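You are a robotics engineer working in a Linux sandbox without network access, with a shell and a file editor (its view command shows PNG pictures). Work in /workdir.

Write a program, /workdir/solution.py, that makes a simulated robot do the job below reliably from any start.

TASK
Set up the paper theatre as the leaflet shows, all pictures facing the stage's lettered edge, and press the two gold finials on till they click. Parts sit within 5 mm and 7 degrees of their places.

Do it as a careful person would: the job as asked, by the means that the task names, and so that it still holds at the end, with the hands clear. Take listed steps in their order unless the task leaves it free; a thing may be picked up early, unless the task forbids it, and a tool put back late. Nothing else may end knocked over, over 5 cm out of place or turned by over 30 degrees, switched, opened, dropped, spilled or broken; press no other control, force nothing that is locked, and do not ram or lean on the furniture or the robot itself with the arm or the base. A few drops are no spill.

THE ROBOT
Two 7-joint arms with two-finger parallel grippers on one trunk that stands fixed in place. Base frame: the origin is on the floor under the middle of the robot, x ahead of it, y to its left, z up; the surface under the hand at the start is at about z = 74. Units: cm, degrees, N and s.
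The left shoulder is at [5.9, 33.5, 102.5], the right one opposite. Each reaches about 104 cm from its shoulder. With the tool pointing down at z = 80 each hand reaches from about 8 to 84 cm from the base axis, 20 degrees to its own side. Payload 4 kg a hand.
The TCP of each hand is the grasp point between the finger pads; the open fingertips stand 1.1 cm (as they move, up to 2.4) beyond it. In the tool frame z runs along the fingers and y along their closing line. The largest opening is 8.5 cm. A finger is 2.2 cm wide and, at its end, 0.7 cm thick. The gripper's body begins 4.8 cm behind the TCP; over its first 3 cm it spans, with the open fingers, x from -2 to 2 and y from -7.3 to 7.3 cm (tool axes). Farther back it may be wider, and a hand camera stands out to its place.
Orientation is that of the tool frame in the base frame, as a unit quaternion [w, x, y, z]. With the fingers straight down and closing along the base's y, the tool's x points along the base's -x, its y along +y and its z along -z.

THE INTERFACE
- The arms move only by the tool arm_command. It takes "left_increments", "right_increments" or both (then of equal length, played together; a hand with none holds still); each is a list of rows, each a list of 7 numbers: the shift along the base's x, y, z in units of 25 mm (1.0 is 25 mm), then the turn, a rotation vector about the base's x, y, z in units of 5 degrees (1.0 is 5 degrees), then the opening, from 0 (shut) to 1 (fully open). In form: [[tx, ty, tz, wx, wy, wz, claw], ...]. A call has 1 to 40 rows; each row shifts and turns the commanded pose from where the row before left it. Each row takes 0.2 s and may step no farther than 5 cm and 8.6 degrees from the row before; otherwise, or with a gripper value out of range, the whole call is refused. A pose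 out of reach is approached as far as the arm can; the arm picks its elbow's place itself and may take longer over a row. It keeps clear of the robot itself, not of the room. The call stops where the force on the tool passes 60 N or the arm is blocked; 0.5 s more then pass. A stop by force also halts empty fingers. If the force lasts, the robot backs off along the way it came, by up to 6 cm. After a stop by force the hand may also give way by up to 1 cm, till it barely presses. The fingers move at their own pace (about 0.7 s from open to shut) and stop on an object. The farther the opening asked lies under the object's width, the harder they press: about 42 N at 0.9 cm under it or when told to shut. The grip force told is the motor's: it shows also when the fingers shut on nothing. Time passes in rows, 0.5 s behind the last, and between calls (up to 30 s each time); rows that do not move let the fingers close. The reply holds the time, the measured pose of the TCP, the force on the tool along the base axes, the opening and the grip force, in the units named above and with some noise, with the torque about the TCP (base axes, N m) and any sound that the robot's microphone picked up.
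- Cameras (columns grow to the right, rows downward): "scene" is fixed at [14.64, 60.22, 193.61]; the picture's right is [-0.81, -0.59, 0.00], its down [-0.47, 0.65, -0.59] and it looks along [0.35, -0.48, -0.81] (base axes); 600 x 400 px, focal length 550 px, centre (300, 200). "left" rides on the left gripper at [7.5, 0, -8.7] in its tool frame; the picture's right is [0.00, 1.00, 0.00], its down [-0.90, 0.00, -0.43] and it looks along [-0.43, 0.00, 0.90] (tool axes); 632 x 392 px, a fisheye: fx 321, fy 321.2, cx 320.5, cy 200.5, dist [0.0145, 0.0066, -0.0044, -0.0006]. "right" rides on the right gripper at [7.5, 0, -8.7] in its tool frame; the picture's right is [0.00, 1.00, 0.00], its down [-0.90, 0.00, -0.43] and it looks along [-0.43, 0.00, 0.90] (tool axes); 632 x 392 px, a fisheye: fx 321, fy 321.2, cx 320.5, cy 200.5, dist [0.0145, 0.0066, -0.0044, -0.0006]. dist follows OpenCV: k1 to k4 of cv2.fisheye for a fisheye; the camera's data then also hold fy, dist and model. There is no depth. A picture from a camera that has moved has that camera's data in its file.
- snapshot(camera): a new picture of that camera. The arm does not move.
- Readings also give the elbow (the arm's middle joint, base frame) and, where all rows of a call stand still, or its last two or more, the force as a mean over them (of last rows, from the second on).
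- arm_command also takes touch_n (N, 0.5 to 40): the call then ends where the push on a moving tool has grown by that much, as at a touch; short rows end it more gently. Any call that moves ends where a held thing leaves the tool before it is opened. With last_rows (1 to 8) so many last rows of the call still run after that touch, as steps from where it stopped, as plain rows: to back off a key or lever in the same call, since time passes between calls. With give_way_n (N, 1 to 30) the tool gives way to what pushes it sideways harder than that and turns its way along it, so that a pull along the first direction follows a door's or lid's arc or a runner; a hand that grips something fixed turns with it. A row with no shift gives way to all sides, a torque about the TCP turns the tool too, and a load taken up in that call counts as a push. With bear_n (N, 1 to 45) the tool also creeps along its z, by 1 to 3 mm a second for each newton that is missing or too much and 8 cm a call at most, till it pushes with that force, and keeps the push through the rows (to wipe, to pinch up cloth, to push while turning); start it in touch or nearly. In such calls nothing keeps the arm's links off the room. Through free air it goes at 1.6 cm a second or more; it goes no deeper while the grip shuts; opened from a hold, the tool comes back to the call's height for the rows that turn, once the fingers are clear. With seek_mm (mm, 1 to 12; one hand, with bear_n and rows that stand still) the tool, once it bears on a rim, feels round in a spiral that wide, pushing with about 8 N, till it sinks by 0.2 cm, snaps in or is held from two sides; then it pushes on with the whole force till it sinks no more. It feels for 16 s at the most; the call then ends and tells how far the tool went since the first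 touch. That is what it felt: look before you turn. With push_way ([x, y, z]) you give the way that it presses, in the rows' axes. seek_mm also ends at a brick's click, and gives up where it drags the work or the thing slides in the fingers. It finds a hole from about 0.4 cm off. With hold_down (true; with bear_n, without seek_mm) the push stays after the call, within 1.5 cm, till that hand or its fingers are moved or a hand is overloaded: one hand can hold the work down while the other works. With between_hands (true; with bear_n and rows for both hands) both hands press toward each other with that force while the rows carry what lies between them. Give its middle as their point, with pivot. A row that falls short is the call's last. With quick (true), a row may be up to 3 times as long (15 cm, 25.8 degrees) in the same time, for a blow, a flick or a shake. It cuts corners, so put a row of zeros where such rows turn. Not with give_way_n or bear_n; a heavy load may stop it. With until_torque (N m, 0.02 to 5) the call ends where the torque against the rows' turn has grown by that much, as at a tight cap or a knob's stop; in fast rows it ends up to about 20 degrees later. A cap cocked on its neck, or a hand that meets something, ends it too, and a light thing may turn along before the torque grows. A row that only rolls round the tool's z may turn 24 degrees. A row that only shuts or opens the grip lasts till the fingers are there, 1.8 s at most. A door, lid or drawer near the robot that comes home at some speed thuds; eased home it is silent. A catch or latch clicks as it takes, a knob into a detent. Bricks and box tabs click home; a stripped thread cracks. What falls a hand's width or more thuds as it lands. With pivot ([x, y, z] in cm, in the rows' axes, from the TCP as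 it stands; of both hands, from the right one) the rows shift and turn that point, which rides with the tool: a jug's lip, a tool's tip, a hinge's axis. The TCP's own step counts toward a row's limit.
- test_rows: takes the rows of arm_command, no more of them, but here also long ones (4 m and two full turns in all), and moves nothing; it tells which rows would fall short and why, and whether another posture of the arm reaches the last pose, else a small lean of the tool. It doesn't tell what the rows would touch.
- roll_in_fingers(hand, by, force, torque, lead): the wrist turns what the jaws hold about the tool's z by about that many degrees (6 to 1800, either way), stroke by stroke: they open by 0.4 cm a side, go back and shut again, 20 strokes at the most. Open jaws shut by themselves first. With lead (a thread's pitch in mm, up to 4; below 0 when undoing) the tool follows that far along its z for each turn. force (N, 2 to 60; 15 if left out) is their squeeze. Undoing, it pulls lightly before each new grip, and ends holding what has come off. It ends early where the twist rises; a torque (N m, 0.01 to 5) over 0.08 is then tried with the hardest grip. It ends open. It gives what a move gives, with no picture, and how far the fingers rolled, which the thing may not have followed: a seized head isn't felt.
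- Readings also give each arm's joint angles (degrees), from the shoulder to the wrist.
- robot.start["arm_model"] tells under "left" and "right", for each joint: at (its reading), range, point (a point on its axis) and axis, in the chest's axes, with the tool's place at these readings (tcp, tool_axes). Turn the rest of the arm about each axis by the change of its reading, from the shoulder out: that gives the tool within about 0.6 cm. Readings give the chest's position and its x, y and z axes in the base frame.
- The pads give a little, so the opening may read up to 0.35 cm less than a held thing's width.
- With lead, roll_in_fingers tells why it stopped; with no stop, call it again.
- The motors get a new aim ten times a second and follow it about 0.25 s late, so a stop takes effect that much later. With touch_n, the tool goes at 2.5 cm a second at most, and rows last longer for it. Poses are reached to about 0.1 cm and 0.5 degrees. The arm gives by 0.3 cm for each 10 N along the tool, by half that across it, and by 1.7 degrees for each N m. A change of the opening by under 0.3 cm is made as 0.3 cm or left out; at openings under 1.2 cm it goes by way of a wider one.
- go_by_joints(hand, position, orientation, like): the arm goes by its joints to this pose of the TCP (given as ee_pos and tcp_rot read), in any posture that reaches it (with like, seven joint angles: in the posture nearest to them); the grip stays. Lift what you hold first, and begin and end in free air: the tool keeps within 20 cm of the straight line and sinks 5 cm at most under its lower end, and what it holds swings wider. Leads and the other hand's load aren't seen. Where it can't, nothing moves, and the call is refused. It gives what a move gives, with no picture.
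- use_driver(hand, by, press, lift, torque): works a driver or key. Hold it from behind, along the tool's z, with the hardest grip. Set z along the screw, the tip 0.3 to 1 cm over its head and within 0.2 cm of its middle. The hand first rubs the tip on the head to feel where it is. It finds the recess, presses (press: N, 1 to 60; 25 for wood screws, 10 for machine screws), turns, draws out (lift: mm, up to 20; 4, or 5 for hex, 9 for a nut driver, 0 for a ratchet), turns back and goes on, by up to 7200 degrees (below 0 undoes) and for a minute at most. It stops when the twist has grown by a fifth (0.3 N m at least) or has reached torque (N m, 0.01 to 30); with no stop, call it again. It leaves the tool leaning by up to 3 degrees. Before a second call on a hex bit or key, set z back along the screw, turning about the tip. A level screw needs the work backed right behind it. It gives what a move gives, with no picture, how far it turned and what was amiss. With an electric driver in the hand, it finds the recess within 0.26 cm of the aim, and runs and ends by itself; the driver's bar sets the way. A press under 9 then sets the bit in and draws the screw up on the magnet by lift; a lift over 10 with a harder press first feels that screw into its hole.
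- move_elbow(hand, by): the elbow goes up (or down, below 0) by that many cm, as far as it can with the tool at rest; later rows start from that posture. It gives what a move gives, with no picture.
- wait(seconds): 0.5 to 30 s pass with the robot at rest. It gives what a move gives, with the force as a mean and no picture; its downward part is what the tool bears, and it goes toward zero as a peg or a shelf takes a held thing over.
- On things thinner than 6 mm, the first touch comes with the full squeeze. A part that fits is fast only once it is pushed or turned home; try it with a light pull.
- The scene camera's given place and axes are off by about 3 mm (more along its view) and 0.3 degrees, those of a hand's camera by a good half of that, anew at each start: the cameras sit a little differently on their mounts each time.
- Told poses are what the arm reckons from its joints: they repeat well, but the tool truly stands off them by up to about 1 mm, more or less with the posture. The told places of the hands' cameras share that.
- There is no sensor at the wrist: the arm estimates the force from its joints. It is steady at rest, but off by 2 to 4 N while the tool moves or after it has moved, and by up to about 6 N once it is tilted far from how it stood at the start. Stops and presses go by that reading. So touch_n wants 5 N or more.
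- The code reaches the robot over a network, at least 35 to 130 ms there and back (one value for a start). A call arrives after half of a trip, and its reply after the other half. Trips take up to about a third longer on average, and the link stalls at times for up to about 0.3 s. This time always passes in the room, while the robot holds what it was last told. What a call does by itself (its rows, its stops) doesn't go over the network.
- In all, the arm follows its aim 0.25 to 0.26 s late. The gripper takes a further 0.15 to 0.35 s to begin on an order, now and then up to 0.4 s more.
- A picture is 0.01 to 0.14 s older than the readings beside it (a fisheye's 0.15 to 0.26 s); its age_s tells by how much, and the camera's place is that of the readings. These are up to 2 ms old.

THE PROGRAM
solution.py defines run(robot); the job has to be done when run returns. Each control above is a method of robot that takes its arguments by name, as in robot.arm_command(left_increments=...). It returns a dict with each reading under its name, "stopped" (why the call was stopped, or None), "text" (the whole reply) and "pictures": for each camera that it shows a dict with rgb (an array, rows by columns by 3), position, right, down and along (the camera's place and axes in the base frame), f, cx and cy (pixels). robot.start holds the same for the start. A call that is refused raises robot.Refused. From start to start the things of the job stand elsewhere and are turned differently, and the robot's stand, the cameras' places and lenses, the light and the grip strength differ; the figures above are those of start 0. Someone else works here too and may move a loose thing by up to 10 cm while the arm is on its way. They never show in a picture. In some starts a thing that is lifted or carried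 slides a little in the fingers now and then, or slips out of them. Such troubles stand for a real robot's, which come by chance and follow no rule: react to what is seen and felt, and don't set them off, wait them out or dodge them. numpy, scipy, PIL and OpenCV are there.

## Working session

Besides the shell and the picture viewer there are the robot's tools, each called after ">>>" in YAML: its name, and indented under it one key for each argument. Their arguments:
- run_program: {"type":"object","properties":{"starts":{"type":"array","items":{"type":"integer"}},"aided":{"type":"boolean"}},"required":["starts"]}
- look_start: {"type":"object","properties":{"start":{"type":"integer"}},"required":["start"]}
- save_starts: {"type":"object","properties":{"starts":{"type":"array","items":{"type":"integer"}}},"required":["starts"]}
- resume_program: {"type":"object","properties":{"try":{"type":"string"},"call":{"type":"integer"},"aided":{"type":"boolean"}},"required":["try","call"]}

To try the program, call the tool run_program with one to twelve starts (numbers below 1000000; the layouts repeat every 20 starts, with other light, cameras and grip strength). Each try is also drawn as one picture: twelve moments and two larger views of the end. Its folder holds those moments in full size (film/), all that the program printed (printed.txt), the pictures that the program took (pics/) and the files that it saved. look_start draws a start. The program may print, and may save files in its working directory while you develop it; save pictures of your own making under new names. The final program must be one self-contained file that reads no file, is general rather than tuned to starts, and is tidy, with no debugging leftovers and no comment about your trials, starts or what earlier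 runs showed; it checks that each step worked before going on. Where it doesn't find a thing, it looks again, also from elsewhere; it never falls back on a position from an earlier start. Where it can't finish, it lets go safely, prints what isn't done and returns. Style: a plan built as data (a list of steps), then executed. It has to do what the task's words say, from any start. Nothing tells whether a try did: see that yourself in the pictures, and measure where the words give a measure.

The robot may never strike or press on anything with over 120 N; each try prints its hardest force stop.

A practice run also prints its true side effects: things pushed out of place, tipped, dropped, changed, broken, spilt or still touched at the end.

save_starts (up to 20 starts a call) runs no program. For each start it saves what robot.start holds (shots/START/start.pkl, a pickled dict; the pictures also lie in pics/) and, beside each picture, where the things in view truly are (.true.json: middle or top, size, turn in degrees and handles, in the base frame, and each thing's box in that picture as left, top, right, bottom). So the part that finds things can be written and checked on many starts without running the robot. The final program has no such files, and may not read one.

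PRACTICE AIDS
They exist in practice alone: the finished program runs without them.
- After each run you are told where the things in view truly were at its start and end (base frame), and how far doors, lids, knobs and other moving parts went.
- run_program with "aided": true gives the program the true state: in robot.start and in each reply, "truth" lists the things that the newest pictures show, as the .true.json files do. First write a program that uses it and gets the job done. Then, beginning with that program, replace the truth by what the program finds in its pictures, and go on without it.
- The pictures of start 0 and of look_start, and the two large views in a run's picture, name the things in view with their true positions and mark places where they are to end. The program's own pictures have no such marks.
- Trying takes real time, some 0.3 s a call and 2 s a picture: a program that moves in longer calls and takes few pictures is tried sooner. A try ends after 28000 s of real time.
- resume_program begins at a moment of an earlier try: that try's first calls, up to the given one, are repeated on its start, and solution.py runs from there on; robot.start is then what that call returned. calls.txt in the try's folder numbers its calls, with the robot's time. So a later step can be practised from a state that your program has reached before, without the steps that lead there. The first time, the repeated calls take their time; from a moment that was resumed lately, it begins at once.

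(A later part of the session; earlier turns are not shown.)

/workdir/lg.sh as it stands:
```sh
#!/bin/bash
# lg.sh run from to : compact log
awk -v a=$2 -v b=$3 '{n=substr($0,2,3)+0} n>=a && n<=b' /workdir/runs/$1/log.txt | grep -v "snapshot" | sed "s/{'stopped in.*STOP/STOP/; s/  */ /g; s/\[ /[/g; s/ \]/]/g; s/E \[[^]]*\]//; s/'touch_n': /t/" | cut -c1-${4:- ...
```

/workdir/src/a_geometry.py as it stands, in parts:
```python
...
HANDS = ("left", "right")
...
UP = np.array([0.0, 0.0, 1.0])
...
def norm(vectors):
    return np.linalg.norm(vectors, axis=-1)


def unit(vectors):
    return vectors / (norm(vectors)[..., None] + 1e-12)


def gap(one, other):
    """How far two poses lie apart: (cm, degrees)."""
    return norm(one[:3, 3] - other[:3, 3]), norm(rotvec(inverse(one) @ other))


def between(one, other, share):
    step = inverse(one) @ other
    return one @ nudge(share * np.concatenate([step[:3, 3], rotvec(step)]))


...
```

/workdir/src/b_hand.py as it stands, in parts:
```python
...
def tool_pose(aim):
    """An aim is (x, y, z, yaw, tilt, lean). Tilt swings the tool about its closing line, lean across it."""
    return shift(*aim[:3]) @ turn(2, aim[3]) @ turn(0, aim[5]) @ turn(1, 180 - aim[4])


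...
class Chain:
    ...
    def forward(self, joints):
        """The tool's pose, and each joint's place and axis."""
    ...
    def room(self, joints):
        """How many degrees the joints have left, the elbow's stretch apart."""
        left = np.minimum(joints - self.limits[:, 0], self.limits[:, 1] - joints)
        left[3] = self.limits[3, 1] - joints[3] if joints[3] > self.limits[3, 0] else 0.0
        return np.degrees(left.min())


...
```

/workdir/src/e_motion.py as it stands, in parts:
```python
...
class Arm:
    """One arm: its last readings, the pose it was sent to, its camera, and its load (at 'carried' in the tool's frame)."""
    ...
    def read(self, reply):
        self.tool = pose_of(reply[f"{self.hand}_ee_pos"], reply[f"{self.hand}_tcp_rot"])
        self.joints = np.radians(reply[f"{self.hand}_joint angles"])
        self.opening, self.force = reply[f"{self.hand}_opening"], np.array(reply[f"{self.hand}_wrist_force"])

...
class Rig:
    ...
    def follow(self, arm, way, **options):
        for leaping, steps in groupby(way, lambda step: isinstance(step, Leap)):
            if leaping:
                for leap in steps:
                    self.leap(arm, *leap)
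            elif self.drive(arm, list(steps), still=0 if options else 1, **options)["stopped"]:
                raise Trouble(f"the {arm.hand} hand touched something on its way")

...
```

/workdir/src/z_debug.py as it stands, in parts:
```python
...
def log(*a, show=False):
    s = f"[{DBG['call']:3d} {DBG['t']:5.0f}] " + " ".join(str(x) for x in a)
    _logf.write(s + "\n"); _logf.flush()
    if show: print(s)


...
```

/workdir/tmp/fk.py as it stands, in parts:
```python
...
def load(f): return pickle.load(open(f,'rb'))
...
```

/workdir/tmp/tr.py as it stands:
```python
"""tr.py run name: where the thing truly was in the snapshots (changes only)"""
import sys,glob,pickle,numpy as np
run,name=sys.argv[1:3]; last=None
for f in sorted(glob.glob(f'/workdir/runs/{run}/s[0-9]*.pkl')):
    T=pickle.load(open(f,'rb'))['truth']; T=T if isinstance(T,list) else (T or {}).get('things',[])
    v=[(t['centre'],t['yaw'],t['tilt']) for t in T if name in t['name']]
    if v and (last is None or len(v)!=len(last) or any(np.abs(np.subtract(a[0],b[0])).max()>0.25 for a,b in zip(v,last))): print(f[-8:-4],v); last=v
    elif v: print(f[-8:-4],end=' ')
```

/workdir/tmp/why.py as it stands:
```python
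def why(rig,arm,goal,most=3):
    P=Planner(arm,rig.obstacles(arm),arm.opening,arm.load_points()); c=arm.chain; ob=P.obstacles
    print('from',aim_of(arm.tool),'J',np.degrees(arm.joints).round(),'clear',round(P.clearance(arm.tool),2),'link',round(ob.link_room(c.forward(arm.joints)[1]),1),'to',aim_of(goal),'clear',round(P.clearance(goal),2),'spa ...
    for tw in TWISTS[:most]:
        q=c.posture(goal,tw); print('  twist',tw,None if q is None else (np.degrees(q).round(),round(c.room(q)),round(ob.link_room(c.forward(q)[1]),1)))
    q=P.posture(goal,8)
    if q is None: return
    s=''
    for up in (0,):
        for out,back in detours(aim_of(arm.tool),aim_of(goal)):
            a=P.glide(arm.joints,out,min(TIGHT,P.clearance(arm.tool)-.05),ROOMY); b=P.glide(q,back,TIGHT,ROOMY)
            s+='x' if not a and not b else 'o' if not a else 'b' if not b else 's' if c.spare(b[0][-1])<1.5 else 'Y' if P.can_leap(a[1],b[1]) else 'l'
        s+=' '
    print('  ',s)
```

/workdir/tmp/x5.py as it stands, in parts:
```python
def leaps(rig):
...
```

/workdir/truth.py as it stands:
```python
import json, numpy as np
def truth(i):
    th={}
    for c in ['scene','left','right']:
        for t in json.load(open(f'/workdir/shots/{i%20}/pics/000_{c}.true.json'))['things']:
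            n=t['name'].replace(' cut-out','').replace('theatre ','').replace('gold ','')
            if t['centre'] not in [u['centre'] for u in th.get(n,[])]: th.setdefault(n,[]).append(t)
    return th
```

```bash
cd /workdir; cat > tmp/t16.py <<'EOF'
exec(open('/workdir/tmp/fk.py').read())
def pathinfo(ch,a,b):
    T=[ch.forward(q)[0] for q in np.linspace(a,b,41)]; P=np.array([t[:3,3] for t in T])
    line=np.linspace(P[0],P[-1],100)
    aside=norm(P[:,None]-line[None]).min(1).max(); same=norm(P-np.linspace(P[0],P[-1],41)).max()
    sink=min(P[0,2],P[-1,2])-P[:,2].min()
    tilt=max(np.degrees(np.arccos(-t[2,2])) for t in T)
    pl=np.array([ch.forward(q)[1] for q in np.linspace(a,b,41)])
    return dict(aside=aside,same=same,sink=sink,tilt=tilt,dj=np.degrees(np.abs(b-a)).max(),minx=P[:,0].min(),wristx=pl[:,5,0].min(),wz=pl[:,5,2].max(),j7=np.degrees(abs(b[6])), room=ch.room(b))
rows=[]
for run in sorted(glob.glob('/workdir/runs/02[5-7]_*')):
    name=run.split('/')[-1]
    first=load(run+'/first.pkl'); arms={h:Arm(h,first) for h in HANDS}
    q={h:a.joints for h,a in arms.items()}
    mv={m[0]:m for m in load(run+'/moves.pkl')} if os.path.exists(run+'/moves.pkl') else {}
    for line in open(run+'/log.txt'):
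        m=re.match(r'\[\s*(\d+)\s+\d+\] (arm_|go_b) (l|r) \d+ (.*)',line)
        if m:
            c=int(m[1]); h='left' if m[3]=='l' else 'right'; ch=arms[h].chain
            br=re.findall(r'\[([-\d\. e]+)\]',m[4])
            if m[2]=='go_b':
                new=np.radians([float(x) for x in br[0].split()])
                if q[h] is not None: rows.append((name,c,'ok',pathinfo(ch,q[h],new)))
                q[h]=new
            elif c in mv: q[h]=np.radians(mv[c][5])
            elif q[h] is not None:
                aim=[float(x) for x in br[0].split()]
                P=tool_pose(aim); cur=ch.forward(q[h])[0]
                if gap(P,cur)[0]>20: q[h]=None; continue
                for k in range(1,6):
                    if q[h] is not None: q[h]=ch.follow(q[h],between(cur,P,k/5))[0]
        elif 'REFUSED go_by' in line:
            kw=ast.literal_eval(line.split('go_by_joints ')[1]); h=kw['hand']
            if q[h] is not None:
                rows.append((name,int(line[1:4]),'REF',pathinfo(arms[h].chain,q[h],np.radians(kw['like']))))
                print(name,line[:5],np.degrees(q[h]).round(),np.round(kw['like']),{k:round(v,1) for k,v in rows[-1][3].items()})
ok=[r for r in rows if r[2]=='ok']
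print(len(ok))
for k in ok[0][3]:
    v=np.array([r[3][k] for r in ok]); print(k,np.percentile(v,[0,1,50,90,99,100]).round(1))
pickle.dump(rows,open('/workdir/tmp/leaps.pkl','wb'))
EOF
python3 tmp/t16.py 2>&1 | tail -30
```

```text
025_start126 [376  [-30.  30. -68.  80.  27.  88. 144.] [  20.   57.   15.   86.    6.  102. -162.] {'aside': np.float64(3.8), 'same': np.float64(5.7), 'sink': np.float64(0.1), 'tilt': np.float64(66.0), 'dj': np.float64(306.7), 'minx': np.float64(33.5), 'wristx': np.float64(48.2), 'wz': np.float64(138.7), 'j7': np.float64(162.4), 'room': np.float64(12.6)}
025_start126 [376  [-30.  30. -68.  80.  27.  88. 144.] [  29.   59.   30.   86.   -0.  102. -152.] {'aside': np.float64(4.1), 'same': np.float64(7.1), 'sink': np.float64(0.5), 'tilt': np.float64(66.0), 'dj': np.float64(296.5), 'minx': np.float64(33.5), 'wristx': np.float64(48.2), 'wz': np.float64(138.7), 'j7': np.float64(152.2), 'room': np.float64(15.4)}
Traceback (most recent call last):
  File "/workdir/tmp/t16.py", line 23, in <module>
    if q[h] is not None: rows.append((name,c,'ok',pathinfo(ch,q[h],new)))
                                                  ~~~~~~~~^^^^^^^^^^^^^
  File "/workdir/tmp/t16.py", line 3, in pathinfo
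    T=[ch.forward(q)[0] for q in np.linspace(a,b,41)]; P=np.array([t[:3,3] for t in T])
                                 ~~~~~~~~~~~^^^^^^^^
ValueError: operands could not be broadcast together with shapes (6,) (7,) 
```

```bash
cd /workdir; python3 - <<'EOF'
s=open('tmp/t16.py').read()
s=s.replace("br=re.findall(r'\\[([-\\d\\. e]+)\\]',m[4])","br=re.findall(r'\\[([-\\d\\. e]+)\\]',m[4])\n            if m[2]=='go_b' and len(br[0].split())!=7: q[h]=None; continue")
s=s.replace("{k:round(v,1) for","{k:round(float(v),1) for")
open('tmp/t16.py','w').write(s)
EOF
python3 tmp/t16.py 2>&1 | tail -18
```

```text
025_start126 [376  [-30.  30. -68.  80.  27.  88. 144.] [  29.   59.   30.   86.   -0.  102. -152.] {'aside': 4.1, 'same': 7.1, 'sink': 0.5, 'tilt': 66.0, 'dj': 296.5, 'minx': 33.5, 'wristx': 48.2, 'wz': 138.7, 'j7': 152.2, 'room': 15.4}
025_start126 [380  [-12.   4.  -8. 102.   1.  74. 125.] [  19.   61.   15.   75.    6.  109. -161.] {'aside': 1.0, 'same': 1.2, 'sink': 0.0, 'tilt': 66.0, 'dj': 285.7, 'minx': 38.0, 'wristx': 38.9, 'wz': 135.8, 'j7': 160.7, 'room': 8.4}
025_start126 [380  [-12.   4.  -8. 102.   1.  74. 125.] [  20.   45.   15.   95.    4.   89. -163.] {'aside': 1.3, 'same': 1.6, 'sink': 0.0, 'tilt': 50.0, 'dj': 287.5, 'minx': 33.5, 'wristx': 38.9, 'wz': 135.8, 'j7': 162.5, 'room': 12.5}
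025_start126 [380  [-12.   4.  -8. 102.   1.  74. 125.] [  31.   55.   15.   93.   15.   94. -158.] {'aside': 1.1, 'same': 2.6, 'sink': 0.0, 'tilt': 66.0, 'dj': 283.0, 'minx': 33.5, 'wristx': 38.9, 'wz': 135.8, 'j7': 158.0, 'room': 17.0}
027_start121 [159  [ -9.  32.  -6.  63.   3.  85. -80.] [ 34.  40.  -6.  57.  28.  65. 123.] {'aside': 3.6, 'same': 4.2, 'sink': 0.9, 'tilt': 29.9, 'dj': 202.9, 'minx': 59.3, 'wristx': 52.6, 'wz': 135.6, 'j7': 122.9, 'room': 51.5}
027_start135 [361  [ 27.  28.   0.  68. -14. 110. -28.] [ 51.  32.  -3.  52.  40.  81. 110.] {'aside': 5.6, 'same': 6.1, 'sink': 1.5, 'tilt': 40.6, 'dj': 137.8, 'minx': 36.0, 'wristx': 38.5, 'wz': 141.5, 'j7': 109.7, 'room': 35.6}
027_start145 [599  [  9.  39.   4. 117. 111.  14.  43.] [ -6.   5. -17. 123.   2.  53. 168.] {'aside': 9.5, 'same': 10.3, 'sink': 0.0, 'tilt': 35.5, 'dj': 125.4, 'minx': 33.5, 'wristx': 33.5, 'wz': 125.5, 'j7': 168.0, 'room': 7.0}
1033
aside [ 0.   0.   2.3  7.3 12.7 15.6]
same [ 0.   0.1  2.5  7.5 13.2 16.3]
sink [0.  0.  0.  1.2 2.7 3.4]
tilt [ 0.   0.   5.2 40.  72.  73.1]
dj [  9.   23.8  91.6 246.  327.7 330. ]
minx [26.  31.8 47.7 60.8 74.2 93.5]
wristx [22.2 28.1 46.4 60.  71.  75.2]
wz [107.8 111.7 127.4 136.2 140.3 145.4]
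j7 [  0.   7. 120. 161. 166. 170.]
room [ 5.  9. 36. 49. 54. 55.]
```

```bash
cd /workdir; python3 - <<'EOF'
s=open('tmp/t16.py').read()
a=s.index('def pathinfo'); b=s.index('rows=[]')
s=s[:a]+'''def ang(u,v): return np.degrees(np.arccos(np.clip((u*v).sum(-1),-1,1)))
def pathinfo(ch,a,b):
    T=np.array([ch.forward(q)[0] for q in np.linspace(a,b,41)]); U=T[:,2,:3]; Z=T[:,:3,2]; P=T[:,:3,3]
    lin=unit(np.linspace(U[0],U[-1],41)); zl=unit(np.linspace(Z[0],Z[-1],41))
    tl=ang(Z,-UP)
    return dict(m1=ang(U,lin).max(), m1b=ang(U[:,None],lin[None]).min(1).max(), m2=ang(U,U[0]).max()-ang(U[0],U[-1]), m3=np.minimum(ang(U,U[0]),ang(U,U[-1])).max(),
      m5=ang(Z,zl).max(), m5b=ang(Z[:,None],zl[None]).min(1).max(), tiltover=tl.max()-max(tl[0],tl[-1]), need=ang(U[0],U[-1]), total=ang(U,U[0]).max(),dj=np.degrees(np.abs(b-a)).max())
'''+s[b:]
s=s.replace("if q[h] is not None: rows.append((name,c,'ok'","if q[h] is not None and float(m[4].split('op ')[1].split()[1])>10: rows.append((name,c,'ok'")
s=s.replace("print(name,line[:5],np.degrees(q[h]).round(),np.round(kw['like']),{k:round(float(v),1) for k,v in rows[-1][3].items()})","print(name,line[:5],*[f'{k} {v:.0f}' for k,v in rows[-1][3].items()])")
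s=s.replace("02[5-7]_","02[4-7]_")
open('tmp/t17.py','w').write(s)
EOF
python3 tmp/t17.py 2>&1 | tail -32
```

```text
024_start126 [386  m1 68 m1b 47 m2 0 m3 53 m5 6 m5b 6 tiltover 0 need 66 total 66 dj 286
024_start126 [391  m1 68 m1b 47 m2 0 m3 53 m5 8 m5b 8 tiltover 0 need 66 total 66 dj 289
024_start126 [391  m1 68 m1b 47 m2 0 m3 53 m5 7 m5b 7 tiltover 0 need 66 total 66 dj 288
024_start126 [391  m1 68 m1b 47 m2 0 m3 53 m5 7 m5b 7 tiltover 0 need 66 total 66 dj 287
024_start126 [391  m1 68 m1b 47 m2 0 m3 53 m5 6 m5b 6 tiltover 0 need 66 total 66 dj 286
024_start126 [396  m1 68 m1b 47 m2 0 m3 53 m5 8 m5b 8 tiltover 0 need 66 total 66 dj 289
024_start126 [396  m1 68 m1b 47 m2 0 m3 53 m5 7 m5b 7 tiltover 0 need 66 total 66 dj 288
024_start126 [396  m1 68 m1b 47 m2 0 m3 53 m5 7 m5b 7 tiltover 0 need 66 total 66 dj 287
024_start126 [396  m1 68 m1b 47 m2 0 m3 53 m5 6 m5b 6 tiltover 0 need 66 total 66 dj 286
024_start126 [396  m1 68 m1b 47 m2 0 m3 53 m5 8 m5b 8 tiltover 0 need 66 total 66 dj 289
024_start126 [396  m1 68 m1b 47 m2 0 m3 53 m5 7 m5b 7 tiltover 0 need 66 total 66 dj 288
024_start126 [396  m1 68 m1b 47 m2 0 m3 53 m5 7 m5b 7 tiltover 0 need 66 total 66 dj 287
024_start126 [396  m1 68 m1b 47 m2 0 m3 53 m5 6 m5b 6 tiltover 0 need 66 total 66 dj 286
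025_start126 [376  m1 79 m1b 53 m2 0 m3 56 m5 5 m5b 3 tiltover 0 need 66 total 66 dj 307
025_start126 [376  m1 82 m1b 56 m2 0 m3 58 m5 8 m5b 4 tiltover 0 need 66 total 66 dj 296
025_start126 [380  m1 68 m1b 48 m2 0 m3 53 m5 8 m5b 8 tiltover 0 need 66 total 66 dj 286
025_start126 [380  m1 52 m1b 36 m2 0 m3 40 m5 6 m5b 6 tiltover 0 need 50 total 50 dj 288
025_start126 [380  m1 66 m1b 47 m2 0 m3 52 m5 11 m5b 11 tiltover 0 need 66 total 66 dj 283
027_start121 [159  m1 24 m1b 19 m2 0 m3 23 m5 6 m5b 6 tiltover 0 need 30 total 30 dj 203
027_start135 [361  m1 23 m1b 18 m2 7 m3 18 m5 7 m5b 7 tiltover 0 need 11 total 18 dj 138
027_start145 [599  m1 18 m1b 15 m2 0 m3 21 m5 17 m5b 13 tiltover 3 need 32 total 32 dj 125
467
m1 [ 0.   0.1  2.  14.1 46.6 49.6]
m1b [ 0.   0.   1.8 12.6 42.8 48.5]
m2 [ 0.   0.   0.   7.2 18.5 21.5]
m3 [ 0.   0.1  3.  29.2 57.8 63. ]
m5 [ 0.   0.   1.4  6.7 10.5 22.2]
m5b [ 0.   0.   1.2  6.5 10.3 22. ]
tiltover [0.  0.  0.  0.1 1.4 8.5]
need [ 0.   0.1  0.9 59.3 91.6 98.2]
total [ 0.   0.1  3.6 59.3 91.6 98.2]
dj [  9.   26.6 104.  193.  276.8 303. ]
```

```bash
cd /workdir; grep -c LIKEOFF runs/02[4-7]*/log.txt | grep -v ":0" | head; python3 - <<'EOF'
s=open('tmp/t17.py').read()
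s=s.replace("return dict(m1=","S=np.array([between(T[0],T[-1],k) for k in np.linspace(0,1,41)])\n    return dict(m6=ang(U,S[:,2,:3]).max(), m7=ang(Z,S[:,:3,2]).max(), t0=tl[0], t1=tl[-1], z0=P[0,2], z1=P[-1,2], m1=")
s=s.replace("print(name,line[:5],","if not name.endswith('126'): print(name,line[:5],")
s=s.split("ok=[r for")[0]+'''
ok=sorted([r for r in rows if r[2]=='ok'],key=lambda r:-r[3]['m1'])
for r in ok[:22]:
    l=[x for x in open(f'/workdir/runs/{r[0]}/log.txt') if x.startswith(f'[{r[1]:3d}') and 'go_b' in x][0]
    print(r[0],r[1],*[f'{k} {v:.0f}' for k,v in r[3].items() if k in ('m1','m1b','m3','m6','m7','t0','t1','need','dj')],l.split('op ')[1][:4])
'''
open('tmp/t18.py','w').write(s)
EOF
python3 tmp/t18.py 2>&1 | tail -30
```

```text
runs/024_start122/log.txt:1
runs/026_start127/log.txt:1
024_start120 [173  m6 67 m7 69 t0 40 t1 40 z0 87 z1 101 m1 67 m1b 67 m2 67 m3 67 m5 32 m5b 30 tiltover 1 need 0 total 67 dj 269
024_start120 [174  m6 64 m7 65 t0 40 t1 40 z0 91 z1 101 m1 64 m1b 64 m2 63 m3 64 m5 27 m5b 26 tiltover 0 need 0 total 64 dj 258
024_start120 [175  m6 61 m7 61 t0 40 t1 40 z0 95 z1 101 m1 61 m1b 61 m2 61 m3 61 m5 23 m5b 23 tiltover 0 need 0 total 61 dj 249
024_start120 [182  m6 71 m7 73 t0 41 t1 43 z0 101 z1 88 m1 71 m1b 70 m2 68 m3 70 m5 33 m5b 32 tiltover 1 need 2 total 70 dj 275
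024_start120 [182  m6 66 m7 67 t0 41 t1 43 z0 101 z1 93 m1 66 m1b 65 m2 63 m3 65 m5 27 m5b 27 tiltover 0 need 2 total 65 dj 260
027_start121 [159  m6 30 m7 14 t0 0 t1 30 z0 105 z1 105 m1 24 m1b 19 m2 0 m3 23 m5 6 m5b 6 tiltover 0 need 30 total 30 dj 203
027_start135 [361  m6 23 m7 23 t0 30 t1 41 z0 109 z1 118 m1 23 m1b 18 m2 7 m3 18 m5 7 m5b 7 tiltover 0 need 11 total 18 dj 138
027_start145 [599  m6 16 m7 18 t0 32 t1 0 z0 80 z1 95 m1 18 m1b 15 m2 0 m3 21 m5 17 m5b 13 tiltover 3 need 32 total 32 dj 125
024_start123 416 m6 13 m7 16 t0 32 t1 66 m1 50 m1b 49 m3 63 need 98 dj 153 2.11
024_start124 373 m6 75 m7 19 t0 32 t1 60 m1 49 m1b 47 m3 60 need 92 dj 215 2.11
024_start123 345 m6 93 m7 16 t0 32 t1 60 m1 48 m1b 47 m3 61 need 92 dj 166 2.11
024_start122 442 m6 68 m7 22 t0 32 t1 60 m1 47 m1b 45 m3 59 need 92 dj 219 2.09
024_start125 394 m6 58 m7 23 t0 24 t1 60 m1 47 m1b 42 m3 56 need 84 dj 240 2.13
024_start122 489 m6 81 m7 19 t0 24 t1 60 m1 46 m1b 44 m3 57 need 84 dj 175 2.12
024_start129 441 m6 28 m7 27 t0 32 t1 65 m1 43 m1b 42 m3 59 need 97 dj 122 2.07
024_start124 419 m6 18 m7 18 t0 32 t1 60 m1 39 m1b 39 m3 57 need 92 dj 117 2.11
027_start145 408 m6 31 m7 14 t0 2 t1 30 m1 25 m1b 21 m3 24 need 30 dj 198 0.29
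026_start120 445 m6 30 m7 17 t0 32 t1 0 m1 24 m1b 19 m3 24 need 32 dj 179 2.12
026_start127 415 m6 16 m7 17 t0 0 t1 29 m1 24 m1b 20 m3 23 need 29 dj 222 2.76
027_start121 399 m6 29 m7 15 t0 32 t1 0 m1 23 m1b 18 m3 23 need 32 dj 197 2.13
027_start144 441 m6 31 m7 13 t0 32 t1 0 m1 23 m1b 18 m3 22 need 32 dj 210 2.07
026_start133 344 m6 30 m7 15 t0 32 t1 1 m1 23 m1b 19 m3 23 need 31 dj 196 2.13
024_start120 183 m6 14 m7 15 t0 41 t1 0 m1 23 m1b 20 m3 27 need 41 dj 140 0.29
024_start122 508 m6 22 m7 22 t0 20 t1 19 m1 22 m1b 22 m3 22 need 0 dj 174 2.12
027_start137 442 m6 21 m7 21 t0 30 t1 30 m1 22 m1b 22 m3 22 need 0 dj 153 2.12
027_start121 419 m6 21 m7 21 t0 20 t1 20 m1 21 m1b 21 m3 21 need 1 dj 184 2.13
027_start135 354 m6 34 m7 15 t0 30 t1 0 m1 21 m1b 17 m3 22 need 30 dj 177 1.41
026_start133 416 m6 21 m7 21 t0 20 t1 20 m1 21 m1b 21 m3 21 need 0 dj 189 2.13
027_start131 330 m6 24 m7 8 t0 24 t1 1 m1 21 m1b 15 m3 18 need 24 dj 230 2.12
027_start142 409 m6 33 m7 18 t0 32 t1 0 m1 21 m1b 17 m3 22 need 32 dj 162 2.11
```

```bash
cd /workdir; ./lg.sh 027_start145 585 610 190 | grep -v "measure_fallen\|gold_balls\|measure_finial" | head -40; ./lg.sh 027_start145 185 215 170 | grep -v "measure_fallen\|gold_balls\|measure_finial" | head -40
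```

```text
[585 1222] arm_ r 7 [64.71 -27.62 84.71 47.39 0. 0.] F [-1.3 -0.9 -0.4] op 8.48 0.1  
[588 1225] arm_ r 3 [64.33 -30.88 84.55 47.39 -0.05 -0.1] F [-2. 0.2 0.9] op 8.48 0.1  
[591 1229] arm_ r 1 [64.32 -30.87 84.54 47.39 -0.05 -0.1] F [-1.9 0.2 0.9] op 3.41 0.0  
[592 1230] arm_ r 4 [56.29 -30.88 84.56 47.39 -0.05 -0.1] F [-1.1 -0.9 0.] op 3.41 0.0  
[593 1239] go_b r 0 J [1. 36. -9. 131. 126. 26. 27.] [52.29 -34.63 79.74 -22.08 31.82 -0.06] F [-1.1 -2.1 0.2] op 3.41 0.0  
[594 1240] arm_ r 3 [53.6 -34.57 79.77 -22.05 31.69 0.03] F [-0.7 -2.2 0.6] op 3.41 0.2  
[596 1241] fit check_unmoved first finial share 0.93 n 13 moved [0. -0.01 0.] [0. 0. 0.] at [61.2 -34.95 76.64] -22.0 [(596, [71.5, -28.1, 76.6], -44.0, 95), (596, [61.4, -34.9, 76.6], -135.
[597 1246] arm_ r 5 {t12} [60.23 -34.66 78.17 -22.34 32.33 -0.01] F [-0.1 -0.9 -1.9] op 3.41 0.0  
[598 1247] arm_ r 1 [60.23 -34.57 78.24 -22.2 32.42 0.09] F [0.4 -0.5 -1.4] op 2.12 26.6  
[599 1248] arm_ r 3 [60.26 -34.49 80.28 -22.3 32.41 0.12] F [0. -2.8 -0.2] op 2.12 26.6  
[599 1248] REFUSED go_by_joints {'hand': 'right', 'position': [33.48736289615504, -28.01516629836734, 94.50674614514628], 'orientation': [-2.353981812262553e-06, -0.0002782546515792042, 0.99
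[599 1248] TROUBLE a move was refused: it found no way there; nothing moved
[599 1248] TROUBLE the right hand has no free way
[599 1248] TROUBLE the right hand has no free way
[599 1248] TROUBLE the right hand has no free way
[599 1248] TROUBLE the right hand has no free way
[599 1248] TROUBLE the right hand has no free way
[600 1265] go_b r 0 J [-6. 17. -19. 132. 10. 33. 159.] [33.52 -28. 85.49 0.23 -0.34 0.] F [0.2 -0.1 0.2] op 2.12 26.5  
[601 1270] go_b r 0 J [-5. 58. -18. 85. 4. 98. 165.] [33.56 -28.04 85.44 -0.2 -59.84 -0.11] F [-1.2 1. 0.3] op 2.12 26.0  
[602 1271] arm_ r 4 [33.59 -28. 78.51 0.24 -60. 0.27] F [-1.8 1.3 0.3] op 2.12 26.9  OFF 3.3 
[603 1272] arm_ r 5 {t8} [33.58 -27.99 76.57 0.3 -60.1 0.17] F [-1.5 1.1 0.7] op 2.12 26.8  
[604 1274] arm_ r 1 [33.58 -27.98 76.56 0.3 -60.1 0.17] F [-1.4 1.2 0.8] op 2.89 0.1  
[605 1275] arm_ r 2 [33.59 -27.98 78.57 0.3 -60. 0.17] F [-1.6 0.3 -0.2] op 2.89 0.1  
[606 1280] arm_ r 8 {t20} [33.55 -27.98 90.58 0.4 -60. 0.23] F [-1.8 -0.5 -1.1] op 2.89 0.1  
[607 1284] arm_ r 13 [38.95 -35.97 105.02 -60.1 -0.17 0.3] F [-0.7 -0.6 -0.2] op 2.89 0.0  
[607 1284] END cpu 71
[185 390] arm_ l 7 {t8} [52.82 6.84 90.82 -162.28 -0.49 -0.16] F [-0.9 -0.2 2.] op 0.29 22.1  STOP stopped in row 6 (left hand): the force on the tool changed by as much 
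[186 392] arm_ l 18 {t12} [52.79 6.81 90.78 -162.28 -0.24 -0.08] F [-2.1 -0.3 2.4] op 0.29 21.8  STOP stopped in row 6 (left hand): the force on the tool changed by as mu
[187 393] arm_ l 2 [53. 6.9 92.25 -162.28 -0.58 -0.02] F [-0.2 -0.2 0.7] op 0.29 21.3  
[188 394] arm_ l 4 [53.23 7.13 91.5 -162.28 -0.08 0.24] F [-0.8 -0.3 0.7] op 0.29 22.1  
[189 395] arm_ l 1 [53.5 7.19 91.49 -162.28 -0.08 0.24] F [-1.7 0.1 0.4] op 0.29 22.1  
[190 397] arm_ l 7 {t8} [53.47 7.07 90.57 -162.4 -0.55 0.2] F [-1.8 1.4 2.3] op 0.29 21.7  STOP stopped in row 7 (left hand): the force on the tool changed by as much as 
[191 399] arm_ l 18 {t12} [53.46 7.1 90.57 -162.4 -0.55 0.2] F [-2.4 1.2 2.8] op 0.29 22.2  STOP stopped in row 6 (left hand): the force on the tool changed by as much as
[192 400] arm_ l 2 [53.44 7.14 92.26 -162.39 -0.28 -0.3] F [-0.7 1. -0.6] op 0.29 21.8  
[193 402] arm_ l 4 [52.57 6.85 91.44 -162.39 0.23 -0.04] F [-2. 0.1 1.8] op 0.29 22.3  
[194 402] arm_ l 1 [52.82 6.95 91.45 -162.39 0.23 -0.04] F [-2.1 0.1 1.2] op 0.29 22.1  
[195 405] arm_ l 7 {t8} [52.75 6.9 90.55 -162.51 -0.1 0.13] F [-0.7 0.1 1.7] op 0.29 22.1  STOP stopped in row 7 (left hand): the force on the tool changed by as much as 
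[196 406] arm_ l 18 {t12} [52.78 6.87 90.55 -162.51 -0.21 0.15] F [0. 0. 1.2] op 0.29 22.5  STOP stopped in row 6 (left hand): the force on the tool changed by as much as
[197 407] arm_ l 2 [52.75 6.99 92.26 -162.51 -0.02 -0.11] F [-0.4 1.1 -0.7] op 0.29 22.5  
[198 409] arm_ l 4 [53.07 6.83 91.44 -162.51 0.08 -0.24] F [-1.3 2. 0.2] op 0.29 22.0  
[199 410] arm_ l 1 [53.15 6.78 91.47 -162.51 0.08 -0.24] F [-1.2 2.2 1.2] op 0.29 22.1  
[200 412] arm_ l 7 {t8} [53.17 6.79 90.53 -162.51 -0.37 -0.17] F [-0.2 2.2 1.3] op 0.29 22.1  STOP stopped in row 7 (left hand): the force on the tool changed by as much 
[201 414] arm_ l 18 {t12} [53.16 6.76 90.53 -162.51 -0.49 -0.16] F [-1. 1.9 1.5] op 0.29 21.6  STOP stopped in row 6 (left hand): the force on the tool changed by as much
[202 415] arm_ l 2 [53.1 6.75 92.36 -162.51 -0.1 0.13] F [-0.3 1.2 -1.4] op 0.29 22.1  
[203 416] arm_ l 4 [52.89 7.19 91.53 -162.51 -0.1 0.13] F [-0.2 1.9 1.7] op 0.29 22.2  
[204 417] arm_ l 1 [52.94 7.26 91.49 -162.51 0.02 0.11] F [-1.2 1.9 1.2] op 0.29 21.7  
[205 419] arm_ l 7 {t8} [53.12 7.24 91. -162.51 -0.36 -0.06] F [-2.5 1.6 2.4] op 0.29 21.7  STOP stopped in row 5 (left hand): the force on the tool changed by as much as
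[206 420] arm_ l 18 {t12} [53.05 7.18 91.02 -162.51 -0.47 -0.04] F [-1.7 1. 3.1] op 0.29 22.2  STOP stopped in row 6 (left hand): the force on the tool changed by as much
[207 421] arm_ l 2 [52.97 7.26 92.28 -162.51 -0.47 -0.04] F [-0.8 -0.4 -0.2] op 0.29 22.3  
[208 424] arm_ l 7 [35.97 9.97 100.98 -179.88 -0.23 -0.23] F [-0.5 -0.2 1.] op 0.29 22.3  
[209 436] go_b r 0 J [25. 6. -2. 115. -47. 41. -100.] [38.76 0.11 104.54 75.05 39.99 0.25] F [-0.9 -1.5 -0.4] op 8.48 0.0  
[211 437] fit measure backdrop share 0.85 n 220 moved [-0.1 -0.1 0.11] [-0. -0.12 0.] at [36.07 9.93 87.] 0.1 [(211, [36.0, 10.0, 95.1], 0.0, 0)]
[212 450] go_b r 0 J [-4. 4. 2. 102. -0. 74. 126.] [39.06 -36.02 104.98 -60.26 -0.21 0.14] F [-1.2 -1.3 0.7] op 8.48 0.0  
[212 450] TROUBLE the backdrop won't go into its place
[213 459] go_b l 0 J [-12. 6. 0. 99. -0. 75. 132.] [40.01 39.98 105.05 60.26 -0.06 -0.1] F [-1.1 -1.1 0.4] op 0.29 22.3  
[214 462] arm_ r 10 [52. -18.94 103.98 0.11 5.16 -0.12] F [-2. -1.4 0.5] op 8.48 0.0  
```

```bash
cd /workdir; ./lg.sh 027_start145 85 340 230 | grep "fit\|STEP\|TROUBLE" | grep -v "measure_fallen\|gold_balls\|measure_finial" | head -40;  ./lg.sh 027_start145 96 330 100 | grep "t12\|t8" | awk '{print $1,$2,$7,$8,$9,$10,$11,$12,$13}' | awk 'NR%2==0' | head -48
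```

```text
[86 194] fit track slab share 0.78 n 543 moved [-0.3 0.02 0.] [0. 0. -0.22] at [65.32 -33.96 75.6] -93.4 
[86 194] fit measure apple tree share 0.89 n 167 moved [-0.01 0.01 0.01] [1.13 -0.01 0.02] at [74.81 -26. 74.41] -93.4 [(86, [74.6, -25.8, 80.7], -93.0, 2)]
[89 199] fit check_unmoved slab share 0.93 n 136 moved [0.01 -0. 0.] [0. 0. 0.] at [65.31 -33.97 75.6] -93.4 
[97 213] fit track slab share 0.92 n 164 moved [-0.1 -0.22 0.] [0. 0. -0.12] at [55.3 -1.06 77.] 17.5 
[105 224] fit track slab share 0.74 n 484 moved [0.02 -0.01 0.] [0. 0. -0.39] at [55.32 -1.07 77.] 17.1 
[105 224] fit measure apple tree share 0.59 n 110 moved [0.03 -0.06 0.14] [-0. -0.45 -0.01] at [47.21 0.92 75.94] 17.1 [(105, [47.1, 1.0, 82.1], 18.0, 0)]
[105 224] STEP 6 set_part left backdrop cpu 13
[109 232] fit track slab share 0.85 n 311 moved [0.01 0.03 0.] [0. 0. 0.09] at [63.6 30.76 75.6] -89.4 
[109 232] fit measure backdrop share 0.86 n 248 moved [0.02 -0.05 0.] [-0.29 -0.07 -0.03] at [74.54 30.86 74.4] -89.4 [(109, [74.5, 30.7, 82.6], -90.0, 0)]
[112 237] fit check_unmoved slab share 0.99 n 95 moved [0.03 -0.07 0.] [0. 0. 0.] at [63.53 30.73 75.6] -89.4 
[120 255] fit track slab share 0.99 n 201 moved [0.11 0.23 0.] [0. 0. 0.47] at [55.36 -0.82 77.] 17.6 
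[147 305] fit measure backdrop share 0.84 n 217 moved [0.12 -0.11 0.15] [-0. 0.06 -0.] at [36.02 9.98 86.76] 0.0 [(147, [36.0, 10.1, 94.9], 0.0, 0)]
[151 321] fit track slab share 0.98 n 201 moved [0. 0.02 0.] [0. 0. -0.05] at [55.36 -0.8 77.] 17.5 
[178 370] fit measure backdrop share 0.82 n 209 moved [0.13 -0.09 0.13] [-0. 0.19 0.] at [36.01 10.01 86.87] -0.2 [(178, [36.0, 10.0, 95.0], 0.0, 0)]
[182 386] fit track slab share 0.98 n 199 moved [0. -0.01 0.] [0. 0. 0.01] at [55.37 -0.81 77.] 17.5 
[211 437] fit measure backdrop share 0.85 n 220 moved [-0.1 -0.1 0.11] [-0. -0.12 0.] at [36.07 9.93 87.] 0.1 [(211, [36.0, 10.0, 95.1], 0.0, 0)]
[212 450] TROUBLE the backdrop won't go into its place
[217 463] STEP 6 set_part left backdrop cpu 22
[222 481] fit track slab share 0.99 n 198 moved [0.15 0.29 0.] [0. 0. 0.24] at [55.35 -0.8 77.] 17.6 
[247 529] fit measure backdrop share 0.81 n 209 moved [-0.07 -0.12 0.17] [-0. -0.38 -0.] at [36.11 9.98 87.16] 0.1 [(247, [36.0, 10.1, 95.3], 0.0, 0)]
[251 545] fit track slab share 0.96 n 193 moved [-0. 0.02 0.] [0. 0. -0.] at [55.34 -0.79 77.] 17.6 
[275 593] fit measure backdrop share 0.82 n 216 moved [0.11 -0.11 0.09] [0. 0.04 0.] at [35.98 9.9 87.27] -0.3 [(275, [36.0, 10.0, 95.4], 0.0, 0)]
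[279 609] fit track slab share 0.98 n 195 moved [0.01 -0.03 0.] [0. 0. -0.01] at [55.36 -0.82 77.] 17.6 
[306 659] fit measure backdrop share 0.85 n 222 moved [0.18 -0.1 0.14] [-0. -0.2 -0.] at [36.03 9.95 87.43] 0.1 [(306, [36.0, 10.1, 95.5], 0.0, 0)]
[307 672] TROUBLE the backdrop won't go into its place
[312 685] STEP 6 set_part left backdrop cpu 28
[317 702] fit track slab share 0.99 n 196 moved [0.11 0.29 0.] [0. 0. 0.23] at [55.36 -0.8 77.] 17.6 
[113 240] [74.6 30.81 88.78 90.65 -0.16 0.49] F
[124 261] [52.87 6.82 91.08 -162.51 0.21 -0.15] F
[129 268] [53.26 6.98 90.84 -162.17 -0.36 -0.06] F
[133 275] [52.62 6.83 90.78 -162.62 -0.34 0.05] F
[137 281] [53.07 6.77 91.28 -162.05 0.15 0.21] F
[141 287] [52.91 7.13 91.28 -162.62 -0.24 -0.08] F
[155 327] [52.89 6.83 90.99 -162.39 -0.04 -0.23] F
[160 334] [53.3 7.01 90.67 -162.39 -0.57 0.09] F
[164 341] [52.6 6.8 90.65 -162.39 0.1 -0.13] F
[168 347] [53.06 6.83 90.68 -162.51 0.02 0.11] F
[173 354] [52.87 7.18 91.15 -162.39 -0.47 -0.04] F
[186 392] [52.79 6.81 90.78 -162.28 -0.24 -0.08] F
[191 399] [53.46 7.1 90.57 -162.4 -0.55 0.2] F
[196 406] [52.78 6.87 90.55 -162.51 -0.21 0.15] F
[201 414] [53.16 6.76 90.53 -162.51 -0.49 -0.16] F
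[206 420] [53.05 7.18 91.02 -162.51 -0.47 -0.04] F
[225 486] [52.71 6.84 90.59 -162.51 0.13 0.1] F
[230 493] [53.28 6.96 90.42 -162.51 -0.24 -0.08] F
[234 500] [52.61 6.82 90.38 -162.51 -0.34 0.05] F
[238 506] [52.97 6.78 90.41 -162.17 -0.15 -0.21] F
[242 512] [52.95 7.17 90.88 -162.62 -0.1 0.13] F
[254 550] [52.77 6.89 90.45 -162.39 0.62 0.25] F
[258 557] [53.35 7. 90.31 -162.51 0.23 -0.03] F
[262 564] [52.61 6.84 90.27 -162.51 0.24 0.08] F
[266 570] [53.02 6.81 90.27 -162.51 0.34 -0.05] F
[270 576] [52.95 7.19 90.74 -162.05 -0.04 -0.23] F
[282 614] [52.87 6.83 90.45 -162.51 0.21 -0.15] F
[287 621] [53.42 7.05 90.18 -162.28 0.15 0.21] F
[291 628] [52.6 6.84 90.14 -162.39 0.45 -0.07] F
[296 635] [53.08 6.86 90.15 -162.28 -0.23 0.04] F
[301 642] [52.96 7.23 90.62 -162.86 -0. 0.] F
[320 708] [52.88 6.85 90.28 -162.62 0.7 0.01] F
[325 715] [53.4 7.02 90.03 -162.28 -0.17 -0.32] F
[330 722] [52.74 6.89 90.01 -162.28 0.6 0.14] F
```

```bash
cd /workdir; ./lg.sh 027_start145 317 345 200 | grep -v "measure_fallen\|gold_balls\|measure_finial" | cut -c1-150 | head -40; python3 tmp/tr.py 027_start145 backdrop | tail -5;  python3 tmp/tr.py 027_start145 stage | tail -5
```

```text
[317 702] fit track slab share 0.99 n 196 moved [0.11 0.29 0.] [0. 0. 0.23] at [55.36 -0.8 77.] 17.6 
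[318 704] arm_ l 4 [52.97 7.04 90.93 -162.62 0.34 -0.05] F [-0.2 0.3 1.9] op 0.29 22.1  
[319 706] arm_ l 7 {t8} [52.92 6.89 90.32 -162.62 0.47 0.04] F [-0.8 -0.9 2.9] op 0.29 22.3  STOP stopped in row 6 (left hand): the force on the tool 
[320 708] arm_ l 18 {t12} [52.88 6.85 90.28 -162.62 0.7 0.01] F [-1.9 -0.3 2.] op 0.29 22.9  STOP stopped in row 6 (left hand): the force on the tool 
[321 709] arm_ l 2 [52.99 7.01 91.79 -162.62 0.24 0.08] F [-0.8 0.3 0.] op 0.29 21.9  
[322 710] arm_ l 4 [53.34 7.19 90.88 -162.17 0.1 -0.13] F [-0.5 0.4 1.1] op 0.29 22.0  
[323 711] arm_ l 1 [53.38 7.12 90.91 -162.17 0.1 -0.13] F [-1.1 0.3 0.2] op 0.29 22.1  
[324 713] arm_ l 7 {t8} [53.35 7.03 90.04 -162.28 -0.23 0.04] F [-0.1 -0.3 2.1] op 0.29 22.0  STOP stopped in row 7 (left hand): the force on the tool
[325 715] arm_ l 18 {t12} [53.4 7.02 90.03 -162.28 -0.17 -0.32] F [-0.3 -1.7 1.3] op 0.29 21.7  STOP stopped in row 6 (left hand): the force on the to
[326 716] arm_ l 2 [53.38 7.15 91.74 -162.28 -0.17 -0.32] F [-1.1 0.5 -0.1] op 0.29 22.4  
[327 718] arm_ l 4 [52.54 6.9 90.92 -162.28 0.96 0.2] F [-0.2 1.7 0.3] op 0.29 22.0  
[328 719] arm_ l 1 [52.71 6.93 90.92 -162.28 0.94 0.09] F [-0.6 1.7 -0.1] op 0.29 22.1  
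[329 721] arm_ l 7 {t8} [52.71 6.92 90.01 -162.39 0.62 0.25] F [-1.8 -0.5 2.] op 0.29 22.0  STOP stopped in row 7 (left hand): the force on the tool c
[330 722] arm_ l 18 {t12} [52.74 6.89 90.01 -162.28 0.6 0.14] F [-1.3 -0.4 1.8] op 0.29 21.7  STOP stopped in row 6 (left hand): the force on the tool
[331 724] arm_ l 2 [52.74 6.99 91.74 -162.28 0.49 0.16] F [-1.4 0.5 -1.3] op 0.29 22.4  
[332 725] arm_ l 4 [53.01 6.85 90.92 -162.39 0.58 0.03] F [-1.2 0.3 0.8] op 0.29 22.1  
[333 726] arm_ l 1 [53.12 6.75 90.98 -162.51 0.7 0.01] F [-1.2 0.2 2.6] op 0.33 22.6  
[334 728] arm_ l 7 {t8} [53.06 6.81 90.01 -162.39 0.47 0.04] F [-0.7 1.4 0.7] op 0.29 22.5  STOP stopped in row 7 (left hand): the force on the tool c
[335 730] arm_ l 18 {t12} [53.06 6.79 90.01 -162.39 0.57 -0.09] F [-1.6 1.5 1.4] op 0.29 22.2  STOP stopped in row 6 (left hand): the force on the too
[336 731] arm_ l 2 [53.06 6.8 91.78 -162.39 0.62 0.25] F [1. 0.9 -0.4] op 0.29 22.4  
[337 732] arm_ l 4 [52.98 7.23 91.04 -162.75 0.24 0.08] F [1.2 1.2 3.8] op 0.29 22.3  
[338 733] arm_ l 1 [52.93 7.16 91.04 -162.75 0.23 -0.03] F [1.2 1.4 3.8] op 0.29 21.6  
[339 735] arm_ l 7 {t8} [52.94 7.17 90.49 -162.86 0.02 0.11] F [0.1 0.3 1.9] op 0.29 22.1  STOP stopped in row 6 (left hand): the force on the tool ch
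[340 737] arm_ l 18 {t12} [52.86 7.05 90.5 -162.86 0.11 -0.02] F [-0.1 0.9 1.1] op 0.29 22.1  STOP stopped in row 6 (left hand): the force on the tool
[341 738] arm_ l 2 [52.8 7.13 91.72 -162.86 0.11 -0.02] F [-0.3 0.3 -1.4] op 0.29 21.8  
[342 740] arm_ l 7 [36. 10.05 100.97 -179.77 0.23 -0.12] F [0.2 1.2 0.5] op 0.29 21.9  
[343 753] go_b r 0 J [26. 5. -1. 115. -47. 41. -101.] [38.81 0.22 105.06 74.98 39.99 -0.16] F [0.6 -2.1 -0.5] op 8.48 0.0  
[345 754] fit measure backdrop share 0.82 n 215 moved [0.08 -0.09 0.16] [0. -0.02 -0.] at [36.03 9.99 87.56] 0.2 [(345, [36.0, 10.0, 95.7], 0.0, 0)]
0312 0317 [([53.0, 6.7, 86.1], 17.0, 0)]
0345 [([36.0, 10.0, 95.7], 0.0, 0)]
0349 [([52.9, 7.0, 86.1], 18.0, 1)]
0355 [([52.9, 6.9, 84.0], 18.0, 0)]
0360 0363 0371 0394 0399 0402 0411 0418 0423 0426 0434 0443 0447 0450 0458 0482 0486 0490 0498 0504 0508 0511 0517 0525 0530 0533 0539 0546 0549 0552 0557 0560 0564 0567 0575 0583 0587 0590 0596 0004 [([55.3, -0.9, 75.5], 18.0, 0)]
0006 0007 0011 0014 0017 0020 0024 0027 0030 0033 0037 0040 0048 0055 0058 0061 0069 0081 0086 0089 0097 0105 0109 0112 0120 0147 0151 0178 0182 0211 0216 0217 0222 0247 0251 0275 0279 0306 0311 0312 0317 0345 0349 0355 0360 0363 0371 0394 0399 0402 0411 0418 0423 0426 0434 0443 0447 0450 0458 0482 0486 0490 0498 0504 0508 0511 0517 0525 0530 0533 0539 0546 0549 0552 0557 0560 0564 0567 0575 0583 0587 0590 0596 
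```

```bash
cd /workdir; ./lg.sh 027_start145 346 360 200 | grep -v "measure_fallen\|gold_balls\|measure_finial" | cut -c1-170 | head -20; grep -n "def sheet" -A12 lib.py | head -30; ls runs/027_start145/ | grep -v "^o\|^s" | head
```

```text
[346 766] go_b r 0 J [-3. 4. 3. 102. -0. 74. 126.] [39.03 -36.03 105.02 -59.9 -0.21 0.14] F [-1.1 0.2 0.4] op 8.48 0.1  
[347 768] arm_ l 7 [52.95 7.02 91.39 -162.28 0.58 0.02] F [-0.6 0.9 2.8] op 0.29 22.0  
[349 770] fit track slab share 0.98 n 195 moved [-0.02 0. 0.] [0. 0. -0.02] at [55.34 -0.81 77.] 17.5 
[350 771] arm_ l 4 [52.97 7.01 90.85 -162.39 0.57 -0.09] F [0.5 1.9 0.5] op 0.29 23.0  
[351 773] arm_ l 7 {t8} [52.89 6.89 89.3 -162.51 0.23 -0.03] F [-3.8 0. 5.] op 0.29 21.8  
[352 775] arm_ l 1 [52.89 6.9 89.3 -162.51 0.23 -0.03] F [-1.1 1.1 1.5] op 1.48 0.0  
[353 778] arm_ l 13 [51.71 -2.53 92.71 -162.36 -19.81 0.04] F [-2.1 -0.3 1.9] op 1.48 0.0  
[355 779] fit track slab share 0.71 n 361 moved [-0.02 0.02 0.] [0. 0. 0.16] at [55.31 -0.79 77.] 17.7 
[355 779] fit measure backdrop share 0.60 n 127 moved [0.02 0.03 0.03] [0.18 -0.1 -0.01] at [52.84 7.01 75.83] 17.7 [(355, [52.9, 6.9, 84.0], 18.0, 0)]
[355 779] STEP 7 set_part left tulip cpu 29
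[356 783] arm_ l 4 [51.69 -2.51 98.77 -162.36 -19.81 0.04] F [-2.2 0.5 2.4] op 1.48 0.0  
[357 791] go_b l 0 J [2. 18. -2. 96. 1. 66. 85.] [47.88 30.12 98.78 90.49 -0.08 -0.08] F [0.3 0.9 1.8] op 1.48 0.1  
[358 793] arm_ l 5 [47.85 30.18 85.81 90.65 -0.08 0.08] F [-1.2 -0.5 2.] op 1.48 0.1  
[360 794] fit track slab share 0.86 n 452 moved [-0.42 0.02 0.] [0. 0. 0.04] at [63.54 30.79 75.6] -89.4 
[360 794] fit measure tulip share 0.79 n 108 moved [0.01 -0.01 0.01] [-0.32 0.03 -0.02] at [59.6 23.23 74.41] -89.4 [(360, [59.6, 23.1, 78.8], -90.0, 0)]
40:def sheet(ims,cols,f='/workdir/tmp/a.png'):
41-    h=max(i.shape[0] for i in ims); w=max(i.shape[1] for i in ims)
42-    ims=[cv2.copyMakeBorder(i,0,h-i.shape[0],0,w-i.shape[1],0) for i in ims]; ims+=[ims[0]*0]*(-len(ims)%cols)
43-    cv2.imwrite(f,np.vstack([np.hstack(ims[k:k+cols]) for k in range(0,len(ims),cols)]))
calls.txt
film
film.png
first.pkl
log.txt
moves.pkl
pics
printed.txt
```

```bash
cd /workdir; cat > tmp/t19.py <<'EOF'
import glob,re,numpy as np
n=0
for run in sorted(glob.glob('/workdir/runs/0[12][0-9]_*')):
    try: L=open(run+'/log.txt').read().split('\n')
    except: continue
    on=False; tries=[]; g=None
    for l in L:
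        if 'STEP' in l: on='backdrop' in l
        if not on or 'arm_ l' not in l: continue
        br=re.findall(r'\[([-\d\. e]+)\]',l[10:])
        try: aim=np.array([float(x) for x in br[0].split()])
        except: continue
        if len(aim)!=6: continue
        if "'touch_n': 12" in l and g is None: g=aim[2]; ga=aim
        elif "'touch_n': 8" in l and g is not None: tries.append([aim,'STOP' in l])
        elif "'touch_n': 12" in l and tries: tries[-1][0]=aim
    if not tries: continue
    n+=1
    if len(tries)==1: print(run[-12:].split('_')[1][5:],f'{tries[0][0][2]-g-1.4:.1f}',end=' | '); continue
    last=tries[-1][0]; c,s=np.cos(np.radians(last[3])),np.sin(np.radians(last[3]))
    print('\n',run[-12:],'tilt',last[4].round(),'lean',last[5].round(1),' '.join(f"({(a[0]-last[0])*c+(a[1]-last[1])*s:.2f},{-(a[0]-last[0])*s+(a[1]-last[1])*c:.2f},y{a[3]-last[3]:.1f}:{a[2]-g-1.4:.2f})" for a,_ in tries[:6]))
print(n)
EOF
python3 tmp/t19.py
```

```text
100 0.0 | 101 0.0 | 
 015_start102 tilt 0.0 lean 0.1 (-0.04,0.06,y0.2:0.86) (-0.00,0.00,y0.0:0.04)
103 0.0 | 
 015_start104 tilt -1.0 lean 0.2 (-0.15,-0.01,y0.1:0.89) (0.00,0.12,y0.0:1.05) (0.00,-0.00,y0.0:1.06)

 015_start105 tilt -0.0 lean -0.1 (0.02,0.08,y0.1:0.41) (-0.01,0.08,y-0.1:1.23) (-0.46,0.09,y-0.2:1.60) (-0.00,0.00,y0.0:0.39)
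106 0.0 | 107 -0.0 | 
 015_start108 tilt -0.0 lean -0.1 (-0.02,-0.05,y0.0:0.97) (0.00,-0.00,y0.0:0.01)

 019_start110 tilt 1.0 lean -0.1 (0.16,-0.09,y-0.2:1.50) (0.21,-0.02,y0.2:1.49) (-0.01,-0.05,y-0.2:1.52) (0.43,-0.11,y-0.2:1.51) (0.28,0.22,y0.2:1.50) (0.27,-0.19,y0.2:1.52)
113 0.0 | 
 021_start107 tilt -30.0 lean 0.1 (-0.10,-0.07,y-0.2:1.09) (-0.02,-0.16,y-0.5:1.20) (-0.18,-0.13,y0.1:1.20) (0.00,0.00,y0.0:0.01)
108 0.1 | 109 0.1 | 114 0.0 | 117 0.1 | 
 024_start120 tilt 11.0 lean -0.0 (-0.01,-0.00,y-0.0:1.88) (0.00,0.00,y0.0:1.88)

 024_start121 tilt 0.0 lean -0.0 (0.42,0.07,y0.3:0.83) (-0.00,0.00,y0.0:0.63)
122 0.5 | 123 0.0 | 
 024_start124 tilt 0.0 lean -0.1 (-0.35,0.01,y0.1:1.16) (0.00,0.00,y0.0:0.02)
125 -0.0 | 
 024_start126 tilt 0.0 lean -0.0 (-0.05,-0.04,y0.1:1.59) (0.00,-0.00,y0.0:0.69)
129 0.0 | 120 0.0 | 
 026_start121 tilt 1.0 lean 0.1 (-0.05,0.12,y0.0:0.92) (-0.40,0.01,y-0.1:0.62) (0.28,-0.02,y0.0:0.59) (-0.05,0.19,y0.0:0.63) (0.01,-0.12,y0.0:0.77) (-0.00,0.00,y0.0:-0.11)

 026_start126 tilt -0.0 lean 0.0 (0.06,0.00,y0.0:0.87) (-0.26,0.03,y-0.1:0.64) (0.27,0.03,y-0.1:0.58) (-0.15,0.18,y0.4:1.10) (-0.06,-0.12,y-0.1:1.04) (0.00,-0.00,y0.0:-0.12)
127 0.0 | 128 0.1 | 
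 026_start130 tilt 0.0 lean 0.1 (-0.13,0.12,y0.6:0.93) (-0.60,-0.02,y0.5:1.11) (-0.00,0.00,y0.0:0.04)
131 -0.0 | 132 0.0 | 133 -0.0 | 134 0.0 | 121 0.0 | 131 -0.0 | 135 -0.0 | 136 0.0 | 137 0.0 | 138 0.0 | 139 -0.0 | 140 0.0 | 
 027_start142 tilt 0.0 lean 0.1 (0.15,0.22,y0.0:0.89) (-0.33,0.14,y0.0:0.71) (0.53,0.13,y0.0:0.63) (-0.02,0.40,y0.0:1.11) (-0.00,0.00,y0.0:0.01)
143 -0.0 | 144 -0.0 | 
 027_start145 tilt 0.0 lean -0.0 (0.04,0.06,y0.0:0.90) (-0.38,0.03,y0.3:0.66) (0.28,-0.02,y-0.1:0.60) (-0.14,0.17,y0.5:1.10) (-0.09,-0.22,y-0.1:1.10) (0.02,0.06,y0.1:0.81)
46
```

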